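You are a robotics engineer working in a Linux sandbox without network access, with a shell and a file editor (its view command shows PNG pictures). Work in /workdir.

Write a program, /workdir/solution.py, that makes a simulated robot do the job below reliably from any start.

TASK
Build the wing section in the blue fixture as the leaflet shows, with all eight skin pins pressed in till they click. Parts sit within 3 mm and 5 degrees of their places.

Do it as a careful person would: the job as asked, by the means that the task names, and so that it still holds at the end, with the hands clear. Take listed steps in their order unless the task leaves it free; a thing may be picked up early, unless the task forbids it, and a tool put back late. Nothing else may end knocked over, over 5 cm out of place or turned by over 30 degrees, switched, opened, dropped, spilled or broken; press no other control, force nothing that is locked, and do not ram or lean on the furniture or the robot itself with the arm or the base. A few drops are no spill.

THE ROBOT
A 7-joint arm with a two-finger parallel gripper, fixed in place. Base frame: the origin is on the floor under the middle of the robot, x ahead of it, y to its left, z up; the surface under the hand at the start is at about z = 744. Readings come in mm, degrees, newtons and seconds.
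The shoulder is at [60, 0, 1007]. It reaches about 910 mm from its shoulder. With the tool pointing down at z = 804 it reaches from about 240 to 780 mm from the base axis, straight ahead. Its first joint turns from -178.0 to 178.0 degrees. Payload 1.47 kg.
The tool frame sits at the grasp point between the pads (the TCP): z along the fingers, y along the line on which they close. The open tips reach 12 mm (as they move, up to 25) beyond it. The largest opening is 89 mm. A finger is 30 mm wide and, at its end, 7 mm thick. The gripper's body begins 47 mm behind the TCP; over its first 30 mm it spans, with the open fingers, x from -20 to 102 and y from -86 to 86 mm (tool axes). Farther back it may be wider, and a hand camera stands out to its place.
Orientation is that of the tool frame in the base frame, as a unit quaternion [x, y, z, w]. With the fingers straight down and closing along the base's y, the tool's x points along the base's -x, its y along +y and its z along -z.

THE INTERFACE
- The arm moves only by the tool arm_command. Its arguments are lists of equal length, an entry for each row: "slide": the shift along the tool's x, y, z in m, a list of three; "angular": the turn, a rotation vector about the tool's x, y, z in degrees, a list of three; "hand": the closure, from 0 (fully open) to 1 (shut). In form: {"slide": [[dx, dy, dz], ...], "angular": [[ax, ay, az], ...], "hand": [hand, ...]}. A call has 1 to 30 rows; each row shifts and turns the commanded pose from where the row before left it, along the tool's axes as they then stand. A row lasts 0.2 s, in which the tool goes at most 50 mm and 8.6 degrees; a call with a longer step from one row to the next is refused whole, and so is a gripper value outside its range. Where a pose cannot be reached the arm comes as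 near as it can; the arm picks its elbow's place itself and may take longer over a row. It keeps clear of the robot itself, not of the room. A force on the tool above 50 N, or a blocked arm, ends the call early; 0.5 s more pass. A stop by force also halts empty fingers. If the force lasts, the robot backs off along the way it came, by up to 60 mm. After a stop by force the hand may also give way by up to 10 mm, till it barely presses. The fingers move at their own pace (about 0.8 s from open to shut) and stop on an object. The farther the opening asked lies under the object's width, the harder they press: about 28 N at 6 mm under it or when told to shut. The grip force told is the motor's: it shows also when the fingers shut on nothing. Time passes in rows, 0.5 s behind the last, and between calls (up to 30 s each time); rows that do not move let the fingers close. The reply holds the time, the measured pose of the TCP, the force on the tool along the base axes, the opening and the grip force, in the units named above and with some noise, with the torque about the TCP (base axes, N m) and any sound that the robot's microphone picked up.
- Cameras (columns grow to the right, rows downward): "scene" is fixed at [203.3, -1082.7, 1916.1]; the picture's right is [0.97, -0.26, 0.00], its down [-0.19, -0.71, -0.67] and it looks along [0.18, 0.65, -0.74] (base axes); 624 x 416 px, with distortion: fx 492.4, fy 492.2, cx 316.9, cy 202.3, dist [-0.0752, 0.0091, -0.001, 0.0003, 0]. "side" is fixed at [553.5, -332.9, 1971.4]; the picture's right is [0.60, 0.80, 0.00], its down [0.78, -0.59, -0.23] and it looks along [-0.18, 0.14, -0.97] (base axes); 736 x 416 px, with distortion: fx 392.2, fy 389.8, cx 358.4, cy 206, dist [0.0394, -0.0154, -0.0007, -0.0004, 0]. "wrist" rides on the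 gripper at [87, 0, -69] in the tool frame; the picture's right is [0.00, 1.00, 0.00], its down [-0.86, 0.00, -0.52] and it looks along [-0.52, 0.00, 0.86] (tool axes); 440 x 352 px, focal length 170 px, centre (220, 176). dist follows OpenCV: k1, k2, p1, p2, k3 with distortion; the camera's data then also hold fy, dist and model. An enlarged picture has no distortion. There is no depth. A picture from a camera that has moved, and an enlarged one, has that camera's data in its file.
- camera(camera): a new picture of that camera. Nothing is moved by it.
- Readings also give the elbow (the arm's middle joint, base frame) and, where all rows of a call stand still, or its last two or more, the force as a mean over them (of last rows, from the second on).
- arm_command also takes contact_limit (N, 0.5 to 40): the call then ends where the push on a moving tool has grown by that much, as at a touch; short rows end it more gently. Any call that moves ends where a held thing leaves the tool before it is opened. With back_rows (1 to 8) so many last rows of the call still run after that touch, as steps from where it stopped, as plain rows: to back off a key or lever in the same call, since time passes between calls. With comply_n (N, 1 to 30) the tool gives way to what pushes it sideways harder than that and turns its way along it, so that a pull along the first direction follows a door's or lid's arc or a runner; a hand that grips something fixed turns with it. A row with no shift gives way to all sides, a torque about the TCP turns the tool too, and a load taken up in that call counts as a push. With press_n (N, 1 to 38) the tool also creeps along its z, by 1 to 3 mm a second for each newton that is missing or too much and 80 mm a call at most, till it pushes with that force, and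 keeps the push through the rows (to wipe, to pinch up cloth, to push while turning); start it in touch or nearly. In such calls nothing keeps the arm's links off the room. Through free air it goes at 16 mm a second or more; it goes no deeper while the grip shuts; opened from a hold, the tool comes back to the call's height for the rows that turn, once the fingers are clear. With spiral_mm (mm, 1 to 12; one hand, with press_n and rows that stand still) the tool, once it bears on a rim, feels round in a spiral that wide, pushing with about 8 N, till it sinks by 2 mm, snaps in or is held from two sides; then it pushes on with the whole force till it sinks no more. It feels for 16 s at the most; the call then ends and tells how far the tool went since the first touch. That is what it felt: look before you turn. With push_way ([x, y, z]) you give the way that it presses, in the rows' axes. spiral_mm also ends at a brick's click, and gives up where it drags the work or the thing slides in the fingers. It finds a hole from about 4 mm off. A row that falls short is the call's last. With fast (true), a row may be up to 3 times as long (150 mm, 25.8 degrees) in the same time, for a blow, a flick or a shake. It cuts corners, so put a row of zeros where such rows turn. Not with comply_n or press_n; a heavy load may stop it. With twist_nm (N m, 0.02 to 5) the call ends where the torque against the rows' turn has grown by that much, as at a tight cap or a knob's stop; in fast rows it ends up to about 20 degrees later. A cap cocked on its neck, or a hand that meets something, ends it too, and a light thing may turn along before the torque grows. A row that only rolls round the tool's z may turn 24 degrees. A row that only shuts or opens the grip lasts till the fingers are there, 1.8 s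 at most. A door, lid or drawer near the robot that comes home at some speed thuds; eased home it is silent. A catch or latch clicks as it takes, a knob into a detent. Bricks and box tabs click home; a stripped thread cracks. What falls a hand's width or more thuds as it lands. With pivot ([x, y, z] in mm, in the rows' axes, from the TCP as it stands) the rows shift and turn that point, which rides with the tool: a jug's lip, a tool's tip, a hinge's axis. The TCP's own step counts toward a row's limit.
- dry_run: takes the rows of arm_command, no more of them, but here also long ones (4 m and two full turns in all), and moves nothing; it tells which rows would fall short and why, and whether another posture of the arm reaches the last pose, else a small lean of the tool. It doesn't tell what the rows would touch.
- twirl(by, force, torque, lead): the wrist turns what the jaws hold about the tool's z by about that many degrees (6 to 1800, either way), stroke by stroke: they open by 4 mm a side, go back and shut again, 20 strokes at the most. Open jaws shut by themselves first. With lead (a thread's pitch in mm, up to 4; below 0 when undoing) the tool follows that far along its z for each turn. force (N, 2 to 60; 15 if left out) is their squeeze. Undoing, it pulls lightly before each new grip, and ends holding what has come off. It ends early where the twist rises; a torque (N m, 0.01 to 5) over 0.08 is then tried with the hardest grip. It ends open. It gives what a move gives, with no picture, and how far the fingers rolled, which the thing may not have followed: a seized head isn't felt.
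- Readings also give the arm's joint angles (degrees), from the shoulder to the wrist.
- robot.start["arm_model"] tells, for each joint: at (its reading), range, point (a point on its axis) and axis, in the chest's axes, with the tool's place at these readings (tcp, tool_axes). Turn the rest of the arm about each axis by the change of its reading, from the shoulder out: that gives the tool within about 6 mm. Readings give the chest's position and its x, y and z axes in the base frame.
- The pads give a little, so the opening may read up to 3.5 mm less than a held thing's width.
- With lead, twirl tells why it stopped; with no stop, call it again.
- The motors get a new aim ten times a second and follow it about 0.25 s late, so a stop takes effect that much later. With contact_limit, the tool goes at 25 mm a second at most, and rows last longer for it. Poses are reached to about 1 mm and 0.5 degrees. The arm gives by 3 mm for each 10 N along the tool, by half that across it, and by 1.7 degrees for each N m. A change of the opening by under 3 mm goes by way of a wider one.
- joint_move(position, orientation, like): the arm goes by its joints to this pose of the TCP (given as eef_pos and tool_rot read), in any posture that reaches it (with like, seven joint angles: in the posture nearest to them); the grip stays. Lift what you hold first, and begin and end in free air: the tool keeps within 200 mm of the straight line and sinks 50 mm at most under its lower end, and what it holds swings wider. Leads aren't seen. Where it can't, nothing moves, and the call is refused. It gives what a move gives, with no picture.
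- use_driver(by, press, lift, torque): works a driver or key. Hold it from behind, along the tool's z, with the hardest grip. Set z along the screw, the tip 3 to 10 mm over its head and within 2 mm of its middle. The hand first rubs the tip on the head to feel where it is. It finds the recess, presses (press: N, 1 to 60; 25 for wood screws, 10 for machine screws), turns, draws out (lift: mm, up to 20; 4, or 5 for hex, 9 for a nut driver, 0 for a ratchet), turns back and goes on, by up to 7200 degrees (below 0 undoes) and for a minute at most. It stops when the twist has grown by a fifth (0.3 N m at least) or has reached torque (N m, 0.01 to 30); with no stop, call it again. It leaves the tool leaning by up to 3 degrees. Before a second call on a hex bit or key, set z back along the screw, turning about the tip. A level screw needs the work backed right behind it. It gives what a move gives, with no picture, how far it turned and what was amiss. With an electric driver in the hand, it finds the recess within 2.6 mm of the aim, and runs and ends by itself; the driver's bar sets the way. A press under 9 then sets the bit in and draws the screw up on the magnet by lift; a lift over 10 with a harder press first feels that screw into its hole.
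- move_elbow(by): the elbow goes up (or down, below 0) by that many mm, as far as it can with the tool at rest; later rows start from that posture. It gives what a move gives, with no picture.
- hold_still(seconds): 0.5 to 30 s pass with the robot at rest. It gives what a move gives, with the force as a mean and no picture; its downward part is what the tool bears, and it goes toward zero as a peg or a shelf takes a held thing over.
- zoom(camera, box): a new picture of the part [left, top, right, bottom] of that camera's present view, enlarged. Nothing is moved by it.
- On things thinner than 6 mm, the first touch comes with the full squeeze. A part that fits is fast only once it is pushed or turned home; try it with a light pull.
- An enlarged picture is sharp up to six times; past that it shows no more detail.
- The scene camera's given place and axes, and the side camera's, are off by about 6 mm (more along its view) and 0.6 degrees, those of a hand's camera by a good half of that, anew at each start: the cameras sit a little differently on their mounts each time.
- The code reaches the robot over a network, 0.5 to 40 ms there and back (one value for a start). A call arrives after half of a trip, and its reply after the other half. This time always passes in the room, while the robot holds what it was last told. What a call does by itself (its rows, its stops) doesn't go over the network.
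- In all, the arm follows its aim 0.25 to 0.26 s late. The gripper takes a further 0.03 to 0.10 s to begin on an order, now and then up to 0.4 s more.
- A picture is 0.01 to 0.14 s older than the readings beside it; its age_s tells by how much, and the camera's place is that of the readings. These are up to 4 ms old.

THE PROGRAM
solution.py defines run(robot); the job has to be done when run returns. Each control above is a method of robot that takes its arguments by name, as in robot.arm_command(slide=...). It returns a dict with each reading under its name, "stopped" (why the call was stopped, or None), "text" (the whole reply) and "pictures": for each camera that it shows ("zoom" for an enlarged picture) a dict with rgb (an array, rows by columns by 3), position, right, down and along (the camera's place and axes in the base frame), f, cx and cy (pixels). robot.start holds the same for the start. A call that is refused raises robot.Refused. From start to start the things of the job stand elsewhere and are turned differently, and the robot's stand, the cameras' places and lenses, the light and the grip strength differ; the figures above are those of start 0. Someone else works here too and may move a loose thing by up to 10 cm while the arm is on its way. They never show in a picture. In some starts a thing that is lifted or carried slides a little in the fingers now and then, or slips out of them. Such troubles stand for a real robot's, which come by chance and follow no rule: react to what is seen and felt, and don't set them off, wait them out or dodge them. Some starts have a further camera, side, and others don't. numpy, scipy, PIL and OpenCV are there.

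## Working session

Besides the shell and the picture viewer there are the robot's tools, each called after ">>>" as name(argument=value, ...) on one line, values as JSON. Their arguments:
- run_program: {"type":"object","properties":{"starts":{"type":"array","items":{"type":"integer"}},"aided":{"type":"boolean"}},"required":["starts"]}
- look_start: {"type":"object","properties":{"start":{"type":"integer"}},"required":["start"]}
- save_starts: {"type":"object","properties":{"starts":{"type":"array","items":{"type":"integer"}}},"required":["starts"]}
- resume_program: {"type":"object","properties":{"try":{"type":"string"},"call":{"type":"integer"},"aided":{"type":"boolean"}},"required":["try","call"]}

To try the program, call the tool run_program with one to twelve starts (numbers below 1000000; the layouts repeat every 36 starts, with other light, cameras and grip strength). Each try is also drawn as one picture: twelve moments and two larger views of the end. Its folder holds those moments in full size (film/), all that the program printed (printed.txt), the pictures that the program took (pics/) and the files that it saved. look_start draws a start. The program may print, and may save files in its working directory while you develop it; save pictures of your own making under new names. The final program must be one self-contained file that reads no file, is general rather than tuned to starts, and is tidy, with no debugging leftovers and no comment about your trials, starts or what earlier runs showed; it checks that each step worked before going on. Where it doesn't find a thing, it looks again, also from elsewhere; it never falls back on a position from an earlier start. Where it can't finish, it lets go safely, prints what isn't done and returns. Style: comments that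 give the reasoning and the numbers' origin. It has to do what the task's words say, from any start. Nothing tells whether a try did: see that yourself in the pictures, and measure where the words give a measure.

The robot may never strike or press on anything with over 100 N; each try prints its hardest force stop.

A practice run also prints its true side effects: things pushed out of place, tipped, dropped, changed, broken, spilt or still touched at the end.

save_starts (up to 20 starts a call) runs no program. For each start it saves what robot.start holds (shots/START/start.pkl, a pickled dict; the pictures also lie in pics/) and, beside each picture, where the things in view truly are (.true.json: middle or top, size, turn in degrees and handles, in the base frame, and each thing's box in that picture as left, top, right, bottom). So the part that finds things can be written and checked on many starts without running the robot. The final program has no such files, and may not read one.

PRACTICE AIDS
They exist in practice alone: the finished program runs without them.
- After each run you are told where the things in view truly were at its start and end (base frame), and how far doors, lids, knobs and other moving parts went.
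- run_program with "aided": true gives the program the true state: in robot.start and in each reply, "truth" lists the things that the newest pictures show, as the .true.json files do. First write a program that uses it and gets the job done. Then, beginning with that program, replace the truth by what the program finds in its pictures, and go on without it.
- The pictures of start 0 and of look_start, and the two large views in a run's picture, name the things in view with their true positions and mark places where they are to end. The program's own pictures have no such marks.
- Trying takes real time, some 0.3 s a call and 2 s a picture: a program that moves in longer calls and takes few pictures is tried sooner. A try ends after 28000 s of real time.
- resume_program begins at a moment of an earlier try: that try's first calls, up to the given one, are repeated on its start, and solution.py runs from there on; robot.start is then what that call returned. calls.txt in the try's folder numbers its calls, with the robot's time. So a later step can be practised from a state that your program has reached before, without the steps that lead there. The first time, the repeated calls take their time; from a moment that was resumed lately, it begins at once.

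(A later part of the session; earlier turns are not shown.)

>>> run_program(starts=[336,337,338,339,340,341,342,343,360,361], aided=true)

```text
start 336: the program ran to its end; ended at 535 s after 419 calls; force stops 0; side effects: none; picture: runs/030_start336/film.png
truly, at the start (base frame, mm): wing rib middle [116.0, 594.0, 773.0], turned -45.0 degrees; wing rib middle [140.0, 570.0, 773.0], turned -45.0 degrees; wing rib middle [165.0, 546.0, 773.0], turned -45.0 degrees; wing rib middle [189.0, 522.0, 773.0], turned -45.0 degrees; wing rib middle [213.0, 498.0, 773.0], turned -45.0 degrees; wing spar middle [497.0, 253.0, 758.0], turned 37.0 degrees; stringer middle [91.0, 645.0, 746.0], turned 50.0 degrees; wing spar middle [489.0, 173.0, 758.0], turned 43.0 degrees; stringer middle [-5.0, 668.0, 746.0], turned -152.0 degrees; skin panel middle [627.0, 123.0, 754.0], turned 47.0 degrees; skin pin middle [584.0, -55.0, 771.0], turned 45.0 degrees; skin pin middle [610.0, -30.0, 771.0], turned 45.0 degrees; skin pin middle [635.0, -4.0, 771.0], turned 45.0 degrees; skin pin middle [660.0, 21.0, 771.0], turned 45.0 degrees; skin pin middle [686.0, 47.0, 771.0], turned 45.0 degrees; skin pin middle [711.0, 72.0, 771.0], turned 45.0 degrees
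truly, at the end (base frame, mm): wing rib middle [292.0, 434.0, 777.0], turned -45.0 degrees; wing rib middle [325.0, 400.0, 777.0], turned -45.0 degrees; wing rib middle [359.0, 366.0, 777.0], turned -45.0 degrees; wing rib middle [393.0, 332.0, 777.0], turned -45.0 degrees; wing rib middle [427.0, 298.0, 777.0], turned -45.0 degrees; wing spar middle [393.0, 399.0, 784.0], turned 135.0 degrees; stringer middle [365.0, 371.0, 796.0], turned 135.0 degrees; wing spar middle [308.0, 315.0, 784.0], turned 135.0 degrees; stringer middle [336.0, 343.0, 796.0], turned -45.0 degrees; skin panel middle [350.0, 357.0, 817.0], turned 135.0 degrees; skin pin middle [584.0, -55.0, 771.0], turned 45.0 degrees; skin pin middle [610.0, -30.0, 771.0], turned 45.0 degrees; skin pin middle [635.0, -4.0, 771.0], turned 45.0 degrees; skin pin middle [660.0, 21.0, 771.0], turned 45.0 degrees; skin pin middle [686.0, 47.0, 771.0], turned 45.0 degrees; skin pin middle [711.0, 72.0, 771.0], turned 45.0 degrees
Trying again: the spar slipped out of the fingers
Trying again: the spar slipped out of the fingers
Trying again: the stringer slipped out of the fingers
Trying again: the skin slipped out of the fingers
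Not in place: 8 x pin

start 337: the program ran to its end; ended at 472 s after 374 calls; force stops 0; side effects: none; picture: runs/030_start337/film.png
truly, at the start (base frame, mm): wing rib middle [502.0, 438.0, 773.0], turned -90.0 degrees; wing rib middle [502.0, 404.0, 773.0], turned -90.0 degrees; wing rib middle [502.0, 370.0, 773.0], turned -90.0 degrees; wing rib middle [502.0, 336.0, 773.0], turned -90.0 degrees; wing rib middle [502.0, 302.0, 773.0], turned -90.0 degrees; wing spar middle [560.0, -74.0, 758.0], turned 12.0 degrees; stringer middle [486.0, 484.0, 746.0], turned 0.0 degrees; wing spar middle [500.0, -129.0, 758.0], turned 0.0 degrees; stringer middle [438.0, 565.0, 746.0], turned 154.0 degrees; skin panel middle [522.0, -239.0, 754.0], turned 4.0 degrees; skin pin middle [374.0, -352.0, 771.0], turned 0.0 degrees; skin pin middle [410.0, -352.0, 771.0], turned 0.0 degrees; skin pin middle [446.0, -352.0, 771.0], turned 0.0 degrees; skin pin middle [482.0, -352.0, 771.0], turned 0.0 degrees; skin pin middle [518.0, -352.0, 771.0], turned 0.0 degrees; skin pin middle [554.0, -352.0, 771.0], turned 0.0 degrees
truly, at the end (base frame, mm): wing rib middle [513.0, 201.0, 777.0], turned -90.0 degrees; wing rib middle [513.0, 153.0, 777.0], turned -90.0 degrees; wing rib middle [513.0, 105.0, 777.0], turned -90.0 degrees; wing rib middle [512.0, 57.0, 777.0], turned -90.0 degrees; wing rib middle [512.0, 9.0, 777.0], turned -90.0 degrees; wing spar middle [560.0, 105.0, 784.0], turned 90.0 degrees; stringer middle [520.0, 104.0, 796.0], turned -90.0 degrees; wing spar middle [440.0, 105.0, 784.0], turned 90.0 degrees; stringer middle [480.0, 105.0, 796.0], turned -90.0 degrees; skin panel middle [500.0, 105.0, 817.0], turned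 90.0 degrees; skin pin middle [374.0, -352.0, 771.0], turned 0.0 degrees; skin pin middle [410.0, -352.0, 771.0], turned 0.0 degrees; skin pin middle [446.0, -352.0, 771.0], turned 0.0 degrees; skin pin middle [482.0, -352.0, 771.0], turned 0.0 degrees; skin pin middle [518.0, -352.0, 771.0], turned 0.0 degrees; skin pin middle [554.0, -352.0, 771.0], turned 0.0 degrees
Trying again: the spar slipped out of the fingers
Trying again: the stringer slipped out of the fingers
Trying again: the skin slipped out of the fingers
Not in place: 8 x pin

start 338: the program ran to its end; ended at 418 s after 329 calls; force stops 0; side effects: none; picture: runs/030_start338/film.png
truly, at the start (base frame, mm): wing rib middle [185.0, 593.0, 773.0], turned -45.0 degrees; wing rib middle [211.0, 570.0, 773.0], turned -45.0 degrees; wing rib middle [235.0, 546.0, 773.0], turned -45.0 degrees; wing rib middle [259.0, 522.0, 773.0], turned -45.0 degrees; wing rib middle [283.0, 498.0, 773.0], turned -45.0 degrees; wing spar middle [524.0, 224.0, 758.0], turned -141.0 degrees; stringer middle [130.0, 613.0, 746.0], turned 49.0 degrees; wing spar middle [600.0, 226.0, 758.0], turned 43.0 degrees; stringer middle [111.0, 700.0, 746.0], turned 63.0 degrees; skin panel middle [673.0, 120.0, 754.0], turned 52.0 degrees; skin pin middle [655.0, -55.0, 771.0], turned 45.0 degrees; skin pin middle [680.0, -30.0, 771.0], turned 45.0 degrees; skin pin middle [706.0, -4.0, 771.0], turned 45.0 degrees; skin pin middle [731.0, 21.0, 771.0], turned 45.0 degrees; skin pin middle [757.0, 47.0, 771.0], turned 45.0 degrees; skin pin middle [782.0, 72.0, 771.0], turned 45.0 degrees
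truly, at the end (base frame, mm): wing rib middle [362.0, 434.0, 777.0], turned -45.0 degrees; wing rib middle [396.0, 400.0, 777.0], turned -45.0 degrees; wing rib middle [430.0, 366.0, 777.0], turned -45.0 degrees; wing rib middle [463.0, 332.0, 777.0], turned -45.0 degrees; wing rib middle [497.0, 298.0, 777.0], turned -45.0 degrees; wing spar middle [378.0, 315.0, 784.0], turned -45.0 degrees; stringer middle [435.0, 372.0, 796.0], turned -45.0 degrees; wing spar middle [464.0, 400.0, 784.0], turned 135.0 degrees; stringer middle [407.0, 342.0, 796.0], turned -45.0 degrees; skin panel middle [420.0, 357.0, 817.0], turned -45.0 degrees; skin pin middle [655.0, -55.0, 771.0], turned 45.0 degrees; skin pin middle [680.0, -30.0, 771.0], turned 45.0 degrees; skin pin middle [706.0, -4.0, 771.0], turned 45.0 degrees; skin pin middle [731.0, 21.0, 771.0], turned 45.0 degrees; skin pin middle [757.0, 47.0, 771.0], turned 45.0 degrees; skin pin middle [782.0, 72.0, 771.0], turned 45.0 degrees
Trying again: the spar slipped out of the fingers
Trying again: the fingers shut to 0.0 mm, not on the stringer
Trying again: the skin slipped out of the fingers
Not in place: 8 x pin

start 339: the program ran to its end; ended at 385 s after 315 calls; force stops 0; side effects: none; picture: runs/030_start339/film.png
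truly, at the start (base frame, mm): wing rib middle [452.0, 338.0, 773.0], turned -90.0 degrees; wing rib middle [452.0, 304.0, 773.0], turned -90.0 degrees; wing rib middle [452.0, 270.0, 773.0], turned -90.0 degrees; wing rib middle [452.0, 236.0, 773.0], turned -90.0 degrees; wing rib middle [452.0, 202.0, 773.0], turned -90.0 degrees; wing spar middle [432.0, -177.0, 758.0], turned -1.0 degrees; stringer middle [495.0, 412.0, 746.0], turned 17.0 degrees; wing spar middle [480.0, -239.0, 758.0], turned -6.0 degrees; stringer middle [477.0, 516.0, 746.0], turned -159.0 degrees; skin panel middle [439.0, -358.0, 754.0], turned 0.0 degrees; skin pin middle [324.0, -452.0, 771.0], turned 0.0 degrees; skin pin middle [360.0, -452.0, 771.0], turned 0.0 degrees; skin pin middle [396.0, -452.0, 771.0], turned 0.0 degrees; skin pin middle [432.0, -452.0, 771.0], turned 0.0 degrees; skin pin middle [468.0, -452.0, 771.0], turned 0.0 degrees; skin pin middle [504.0, -452.0, 771.0], turned 0.0 degrees
truly, at the end (base frame, mm): wing rib middle [463.0, 101.0, 777.0], turned -90.0 degrees; wing rib middle [463.0, 53.0, 777.0], turned -90.0 degrees; wing rib middle [463.0, 5.0, 777.0], turned -90.0 degrees; wing rib middle [463.0, -43.0, 777.0], turned -90.0 degrees; wing rib middle [463.0, -91.0, 777.0], turned -90.0 degrees; wing spar middle [391.0, 5.0, 784.0], turned 90.0 degrees; stringer middle [470.0, 6.0, 796.0], turned 90.0 degrees; wing spar middle [510.0, 5.0, 784.0], turned 90.0 degrees; stringer middle [430.0, 4.0, 796.0], turned -90.0 degrees; skin panel middle [450.0, 5.0, 817.0], turned 90.0 degrees; skin pin middle [324.0, -452.0, 771.0], turned 0.0 degrees; skin pin middle [360.0, -452.0, 771.0], turned 0.0 degrees; skin pin middle [396.0, -452.0, 771.0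], turned 0.0 degrees; skin pin middle [432.0, -452.0, 771.0], turned 0.0 degrees; skin pin middle [468.0, -452.0, 771.0], turned 0.0 degrees; skin pin middle [504.0, -452.0, 771.0], turned 0.0 degrees
Trying again: the spar slipped out of the fingers
Trying again: the stringer slipped out of the fingers
Trying again: the skin slipped out of the fingers
Not in place: 8 x pin

start 340: the program ran to its end; ended at 410 s after 331 calls; force stops 0; side effects: none; picture: runs/030_start340/film.png
truly, at the start (base frame, mm): wing rib middle [452.0, 238.0, 773.0], turned -90.0 degrees; wing rib middle [452.0, 204.0, 773.0], turned -90.0 degrees; wing rib middle [452.0, 170.0, 773.0], turned -90.0 degrees; wing rib middle [452.0, 136.0, 773.0], turned -90.0 degrees; wing rib middle [452.0, 102.0, 773.0], turned -90.0 degrees; wing spar middle [402.0, -273.0, 758.0], turned -10.0 degrees; stringer middle [519.0, 303.0, 746.0], turned -10.0 degrees; wing spar middle [394.0, -331.0, 758.0], turned 3.0 degrees; stringer middle [461.0, 400.0, 746.0], turned 159.0 degrees; skin panel middle [483.0, -441.0, 754.0], turned 4.0 degrees; skin pin middle [324.0, -552.0, 771.0], turned 0.0 degrees; skin pin middle [360.0, -552.0, 771.0], turned 0.0 degrees; skin pin middle [396.0, -552.0, 771.0], turned 0.0 degrees; skin pin middle [432.0, -552.0, 771.0], turned 0.0 degrees; skin pin middle [468.0, -552.0, 771.0], turned 0.0 degrees; skin pin middle [504.0, -552.0, 771.0], turned 0.0 degrees
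truly, at the end (base frame, mm): wing rib middle [463.0, 1.0, 777.0], turned -90.0 degrees; wing rib middle [463.0, -47.0, 777.0], turned -90.0 degrees; wing rib middle [463.0, -95.0, 777.0], turned -90.0 degrees; wing rib middle [463.0, -143.0, 777.0], turned -90.0 degrees; wing rib middle [463.0, -191.0, 777.0], turned -90.0 degrees; wing spar middle [391.0, -95.0, 784.0], turned -90.0 degrees; stringer middle [470.0, -96.0, 796.0], turned -90.0 degrees; wing spar middle [510.0, -95.0, 784.0], turned -90.0 degrees; stringer middle [430.0, -95.0, 796.0], turned 90.0 degrees; skin panel middle [450.0, -95.0, 817.0], turned 90.0 degrees; skin pin middle [324.0, -552.0, 771.0], turned 0.0 degrees; skin pin middle [360.0, -552.0, 771.0], turned 0.0 degrees; skin pin middle [396.0, -552.0, 771.0], turned 0.0 degrees; skin pin middle [432.0, -552.0, 771.0], turned 0.0 degrees; skin pin middle [468.0, -552.0, 771.0], turned 0.0 degrees; skin pin middle [504.0, -552.0, 771.0], turned 0.0 degrees
Trying again: the stringer slipped out of the fingers
Trying again: the skin slipped out of the fingers
Trying again: the skin slipped out of the fingers
Not in place: 8 x pin

start 341: the program ran to its end; ended at 404 s after 297 calls; force stops 0; side effects: none; picture: runs/030_start341/film.png
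truly, at the start (base frame, mm): wing rib middle [223.0, 559.0, 773.0], turned -45.0 degrees; wing rib middle [247.0, 535.0, 773.0], turned -45.0 degrees; wing rib middle [271.0, 511.0, 773.0], turned -45.0 degrees; wing rib middle [295.0, 487.0, 773.0], turned -45.0 degrees; wing rib middle [319.0, 463.0, 773.0], turned -45.0 degrees; wing spar middle [604.0, 193.0, 758.0], turned 43.0 degrees; stringer middle [114.0, 706.0, 746.0], turned 34.0 degrees; wing spar middle [622.0, 156.0, 758.0], turned 45.0 degrees; stringer middle [202.0, 620.0, 746.0], turned 33.0 degrees; skin panel middle [711.0, 101.0, 754.0], turned -139.0 degrees; skin pin middle [690.0, -91.0, 771.0], turned 45.0 degrees; skin pin middle [716.0, -65.0, 771.0], turned 45.0 degrees; skin pin middle [741.0, -40.0, 771.0], turned 45.0 degrees; skin pin middle [767.0, -14.0, 771.0], turned 45.0 degrees; skin pin middle [792.0, 11.0, 771.0], turned 45.0 degrees; skin pin middle [817.0, 37.0, 771.0], turned 45.0 degrees
truly, at the end (base frame, mm): wing rib middle [431.0, 365.0, 777.0], turned -45.0 degrees; wing rib middle [465.0, 331.0, 777.0], turned -45.0 degrees; wing rib middle [499.0, 297.0, 777.0], turned -45.0 degrees; wing rib middle [398.0, 398.0, 777.0], turned -45.0 degrees; wing rib middle [533.0, 263.0, 777.0], turned -45.0 degrees; wing spar middle [195.0, 584.0, 747.0], turned 43.0 degrees; stringer middle [114.0, 706.0, 746.0], turned 34.0 degrees; wing spar middle [499.0, 364.0, 784.0], turned -45.0 degrees; stringer middle [192.0, 629.0, 746.0], turned 37.0 degrees; skin panel middle [711.0, 101.0, 754.0], turned -139.0 degrees; skin pin middle [690.0, -91.0, 771.0], turned 45.0 degrees; skin pin middle [716.0, -65.0, 771.0], turned 45.0 degrees; skin pin middle [741.0, -40.0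, 771.0], turned 45.0 degrees; skin pin middle [767.0, -14.0, 771.0], turned 45.0 degrees; skin pin middle [792.0, 11.0, 771.0], turned 45.0 degrees; skin pin middle [817.0, 37.0, 771.0], turned 45.0 degrees
Trying again: the rib slipped out of the fingers
Trying again: the spar slipped out of the fingers
Trying again: the fingers shut to 0.0 mm, not on the spar
Stopping: there is no way to take the next spar
Traceback (most recent call last):
  File "solution.py", line 1907, in run
    job.build()
    ~~~~~~~~~^^
  File "solution.py", line 1883, in build
    self.fit_in(kind, self.open_seats(kind)[0])
    ~~~~~~~~~~~^^^^^^^^^^^^^^^^^^^^^^^^^^^^^^^^
  File "solution.py", line 1840, in fit_in
    grasp = self.approach(kind, seat)
  File "solution.py", line 1589, in approach
    grasp = self.choose(kind, seat)
  File "solution.py", line 1577, in choose
    raise GiveUp(f"there is no way to take the next {kind.name}")
<run_path>.GiveUp: there is no way to take the next spar
Not in place: 1 x spar, 2 x stringer, 1 x skin, 8 x pin

start 342: the program ran to its end; ended at 256 s after 193 calls; force stops 0; side effects: none; picture: runs/030_start342/film.png
truly, at the start (base frame, mm): wing rib middle [402.0, 338.0, 773.0], turned -90.0 degrees; wing rib middle [402.0, 304.0, 773.0], turned -90.0 degrees; wing rib middle [402.0, 270.0, 773.0], turned -90.0 degrees; wing rib middle [402.0, 236.0, 773.0], turned -90.0 degrees; wing rib middle [402.0, 202.0, 773.0], turned -90.0 degrees; wing spar middle [368.0, -171.0, 758.0], turned 7.0 degrees; stringer middle [446.0, 402.0, 746.0], turned -4.0 degrees; wing spar middle [418.0, -240.0, 758.0], turned 0.0 degrees; stringer middle [504.0, 478.0, 746.0], turned -19.0 degrees; skin panel middle [404.0, -351.0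, 754.0], turned -3.0 degrees; skin pin middle [274.0, -452.0, 771.0], turned 0.0 degrees; skin pin middle [310.0, -452.0, 771.0], turned 0.0 degrees; skin pin middle [346.0, -452.0, 771.0], turned 0.0 degrees; skin pin middle [382.0, -452.0, 771.0], turned 0.0 degrees; skin pin middle [418.0, -452.0, 771.0], turned 0.0 degrees; skin pin middle [454.0, -452.0, 771.0], turned 0.0 degrees
truly, at the end (base frame, mm): wing rib middle [412.0, 101.0, 777.0], turned -90.0 degrees; wing rib middle [412.0, 53.0, 777.0], turned -90.0 degrees; wing rib middle [412.0, 5.0, 777.0], turned -90.0 degrees; wing rib middle [412.0, -43.0, 777.0], turned -90.0 degrees; wing rib middle [412.0, -91.0, 777.0], turned -90.0 degrees; wing spar middle [460.0, 5.0, 784.0], turned -90.0 degrees; stringer middle [446.0, 402.0, 746.0], turned -4.0 degrees; wing spar middle [552.0, -35.0, 747.0], turned 91.0 degrees; stringer middle [504.0, 478.0, 746.0], turned -19.0 degrees; skin panel middle [404.0, -351.0, 754.0], turned -3.0 degrees; skin pin middle [274.0, -452.0, 771.0], turned 0.0 degrees; skin pin middle [310.0, -452.0, 771.0], turned 0.0 degrees; skin pin middle [346.0, -452.0, 771.0], turned 0.0 degrees; skin pin middle [382.0, -452.0, 771.0], turned 0.0 degrees; skin pin middle [418.0, -452.0, 771.0], turned 0.0 degrees; skin pin middle [454.0, -452.0, 771.0], turned 0.0 degrees
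Trying again: the spar slipped out of the fingers
Stopping: there is no way to take the next spar
Traceback (most recent call last):
  File "solution.py", line 1907, in run
    job.build()
    ~~~~~~~~~^^
  File "solution.py", line 1883, in build
    self.fit_in(kind, self.open_seats(kind)[0])
    ~~~~~~~~~~~^^^^^^^^^^^^^^^^^^^^^^^^^^^^^^^^
  File "solution.py", line 1840, in fit_in
    grasp = self.approach(kind, seat)
  File "solution.py", line 1589, in approach
    grasp = self.choose(kind, seat)
  File "solution.py", line 1577, in choose
    raise GiveUp(f"there is no way to take the next {kind.name}")
<run_path>.GiveUp: there is no way to take the next spar
Not in place: 1 x spar, 2 x stringer, 1 x skin, 8 x pin

start 343: the program ran to its end; ended at 409 s after 329 calls; force stops 0; side effects: none; picture: runs/030_start343/film.png
truly, at the start (base frame, mm): wing rib middle [452.0, 388.0, 773.0], turned -90.0 degrees; wing rib middle [452.0, 354.0, 773.0], turned -90.0 degrees; wing rib middle [452.0, 320.0, 773.0], turned -90.0 degrees; wing rib middle [452.0, 286.0, 773.0], turned -90.0 degrees; wing rib middle [454.0, 252.0, 773.0], turned -90.0 degrees; wing spar middle [509.0, -113.0, 758.0], turned 3.0 degrees; stringer middle [506.0, 425.0, 746.0], turned 0.0 degrees; wing spar middle [472.0, -166.0, 758.0], turned -3.0 degrees; stringer middle [462.0, 525.0, 746.0], turned -7.0 degrees; skin panel middle [432.0, -289.0, 754.0], turned -5.0 degrees; skin pin middle [324.0, -402.0, 771.0], turned 0.0 degrees; skin pin middle [360.0, -402.0, 771.0], turned 0.0 degrees; skin pin middle [396.0, -402.0, 771.0], turned 0.0 degrees; skin pin middle [432.0, -402.0, 771.0], turned 0.0 degrees; skin pin middle [468.0, -402.0, 771.0], turned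 0.0 degrees; skin pin middle [504.0, -402.0, 771.0], turned 0.0 degrees
truly, at the end (base frame, mm): wing rib middle [463.0, 151.0, 777.0], turned -90.0 degrees; wing rib middle [463.0, 103.0, 777.0], turned -90.0 degrees; wing rib middle [463.0, 55.0, 777.0], turned -90.0 degrees; wing rib middle [463.0, 7.0, 777.0], turned -90.0 degrees; wing rib middle [463.0, -41.0, 777.0], turned -90.0 degrees; wing spar middle [510.0, 55.0, 784.0], turned 90.0 degrees; stringer middle [430.0, 54.0, 796.0], turned -90.0 degrees; wing spar middle [391.0, 55.0, 784.0], turned 90.0 degrees; stringer middle [470.0, 54.0, 796.0], turned 90.0 degrees; skin panel middle [450.0, 55.0, 817.0], turned 90.0 degrees; skin pin middle [324.0, -402.0, 771.0], turned 0.0 degrees; skin pin middle [360.0, -402.0, 771.0], turned 0.0 degrees; skin pin middle [396.0, -402.0, 771.0], turned 0.0 degrees; skin pin middle [432.0, -402.0, 771.0], turned 0.0 degrees; skin pin middle [468.0, -402.0, 771.0], turned 0.0 degrees; skin pin middle [504.0, -402.0, 771.0], turned 0.0 degrees
Trying again: the spar slipped out of the fingers
Trying again: the skin slipped out of the fingers
Not in place: 8 x pin

start 360: the program ran to its end; ended at 634 s after 521 calls; force stops 0; side effects: none; picture: runs/030_start360/film.png
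truly, at the start (base frame, mm): wing rib middle [402.0, 238.0, 773.0], turned -90.0 degrees; wing rib middle [402.0, 204.0, 773.0], turned -90.0 degrees; wing rib middle [402.0, 170.0, 773.0], turned -90.0 degrees; wing rib middle [402.0, 136.0, 773.0], turned -90.0 degrees; wing rib middle [402.0, 102.0, 773.0], turned -90.0 degrees; wing spar middle [416.0, -267.0, 758.0], turned -4.0 degrees; stringer middle [349.0, 287.0, 746.0], turned 4.0 degrees; wing spar middle [413.0, -314.0, 758.0], turned 0.0 degrees; stringer middle [516.0, 391.0, 746.0], turned 27.0 degrees; skin panel middle [615.0, -452.0, 754.0], turned 1.0 degrees; skin pin middle [274.0, -552.0, 771.0], turned 0.0 degrees; skin pin middle [310.0, -552.0, 771.0], turned 0.0 degrees; skin pin middle [346.0, -552.0, 771.0], turned 0.0 degrees; skin pin middle [382.0, -552.0, 771.0], turned 0.0 degrees; skin pin middle [418.0, -552.0, 771.0], turned 0.0 degrees; skin pin middle [454.0, -552.0, 771.0], turned 0.0 degrees
truly, at the end (base frame, mm): wing rib middle [412.0, 1.0, 777.0], turned -90.0 degrees; wing rib middle [412.0, -47.0, 777.0], turned -90.0 degrees; wing rib middle [412.0, -95.0, 777.0], turned -90.0 degrees; wing rib middle [412.0, -143.0, 777.0], turned -90.0 degrees; wing rib middle [412.0, -191.0, 777.0], turned -90.0 degrees; wing spar middle [340.0, -95.0, 784.0], turned -90.0 degrees; stringer middle [380.0, -95.0, 796.0], turned -90.0 degrees; wing spar middle [460.0, -94.0, 784.0], turned -90.0 degrees; stringer middle [420.0, -94.0, 796.0], turned 90.0 degrees; skin panel middle [400.0, -95.0, 817.0], turned 90.0 degrees; skin pin middle [274.0, -552.0, 771.0], turned 0.0 degrees; skin pin middle [310.0, -552.0, 771.0], turned 0.0 degrees; skin pin middle [346.0, -552.0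, 771.0], turned 0.0 degrees; skin pin middle [382.0, -552.0, 771.0], turned 0.0 degrees; skin pin middle [418.0, -552.0, 771.0], turned 0.0 degrees; skin pin middle [454.0, -552.0, 771.0], turned 0.0 degrees
Trying again: stopped on the way: the held thing left the tool; the commanded pose is now the measured one
Trying again: the rib slipped out of the fingers
Trying again: the rib slipped out of the fingers
Trying again: the stringer slipped out of the fingers
Trying again: the skin slipped out of the fingers
Trying again: the skin slipped out of the fingers
Not in place: 8 x pin

start 361: the program ran to its end; ended at 404 s after 335 calls; force stops 0; side effects: none; picture: runs/030_start361/film.png
truly, at the start (base frame, mm): wing rib middle [116.0, 594.0, 773.0], turned -45.0 degrees; wing rib middle [140.0, 570.0, 773.0], turned -45.0 degrees; wing rib middle [165.0, 546.0, 773.0], turned -45.0 degrees; wing rib middle [189.0, 522.0, 773.0], turned -45.0 degrees; wing rib middle [213.0, 498.0, 773.0], turned -45.0 degrees; wing spar middle [512.0, 272.0, 758.0], turned 52.0 degrees; stringer middle [117.0, 669.0, 746.0], turned 52.0 degrees; wing spar middle [338.0, 175.0, 758.0], turned -40.0 degrees; stringer middle [39.0, 710.0, 746.0], turned 47.0 degrees; skin panel middle [607.0, 149.0, 754.0], turned 44.0 degrees; skin pin middle [584.0, -55.0, 771.0], turned 45.0 degrees; skin pin middle [610.0, -30.0, 771.0], turned 45.0 degrees; skin pin middle [635.0, -4.0, 771.0], turned 45.0 degrees; skin pin middle [660.0, 21.0, 771.0], turned 45.0 degrees; skin pin middle [686.0, 47.0, 771.0], turned 45.0 degrees; skin pin middle [711.0, 72.0, 771.0], turned 45.0 degrees
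truly, at the end (base frame, mm): wing rib middle [291.0, 434.0, 777.0], turned -45.0 degrees; wing rib middle [325.0, 400.0, 777.0], turned -45.0 degrees; wing rib middle [359.0, 366.0, 777.0], turned -45.0 degrees; wing rib middle [393.0, 332.0, 777.0], turned -45.0 degrees; wing rib middle [427.0, 298.0, 777.0], turned -45.0 degrees; wing spar middle [308.0, 314.0, 784.0], turned 135.0 degrees; stringer middle [364.0, 372.0, 796.0], turned 135.0 degrees; wing spar middle [393.0, 400.0, 784.0], turned -45.0 degrees; stringer middle [336.0, 343.0, 796.0], turned 135.0 degrees; skin panel middle [350.0, 358.0, 817.0], turned 135.0 degrees; skin pin middle [584.0, -55.0, 771.0], turned 45.0 degrees; skin pin middle [610.0, -30.0, 771.0], turned 45.0 degrees; skin pin middle [635.0, -4.0, 771.0], turned 45.0 degrees; skin pin middle [660.0, 21.0, 771.0], turned 45.0 degrees; skin pin middle [686.0, 47.0, 771.0], turned 45.0 degrees; skin pin middle [711.0, 72.0, 771.0], turned 45.0 degrees
Trying again: the stringer slipped out of the fingers
Trying again: the stringer slipped out of the fingers
Trying again: the skin slipped out of the fingers
Not in place: 8 x pin
```

```bash
cd /workdir; ls; ls dev src; ls runs | tail -15; wc -l src/*
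```

```text
dev
old
pics
runs
shots
solution.py
src
start0
dev:
a2.py
aided.py
ba.py
base.py
bias.py
build.sh
c1.py
c2.py
c3.py
cal.pkl
cal.py
collect.py
devtools.py
ed.py
f1.py
f2.py
f3.py
f4.py
f5.py
f6.py
f7.py
f8.py
h2.py
h3.py
h4.py
h5.py
holds.py
hunts.py
l1.py
l2.py
l3.py
l4.py
last.py
lg.sh
lib.py
m1.py
m2.py
m3.py
m4.py
mc.py
nat.py
nb.py
rh.py
scores.py
sheet.py
slides.py
t1.py
t2.py
t3.py
t4.py
t5.py
t6.py
t7.py
t8.py
t9.py
tools.py
u1.py
u10.py
u11.py
u12.py
u2.py
u3.py
u4.py
u5.py
u6.py
u7.py
u9.py
x_late.py
x_mix.py
x_poke.py
x_rib.py
x_ribs.py
x_snug.py
x_spar.py

src:
00_head.py
10_geometry.py
20_models.py
30_vision.py
40_arm.py
50_scene.py
60_job.py
029_start331
029_start332
029_start333
029_start334
029_start335
030_start336
030_start337
030_start338
030_start339
030_start340
030_start341
030_start342
030_start343
030_start360
030_start361
    16 src/00_head.py
   154 src/10_geometry.py
   260 src/20_models.py
   347 src/30_vision.py
   125 src/40_arm.py
   340 src/50_scene.py
   658 src/60_job.py
  1900 total
```

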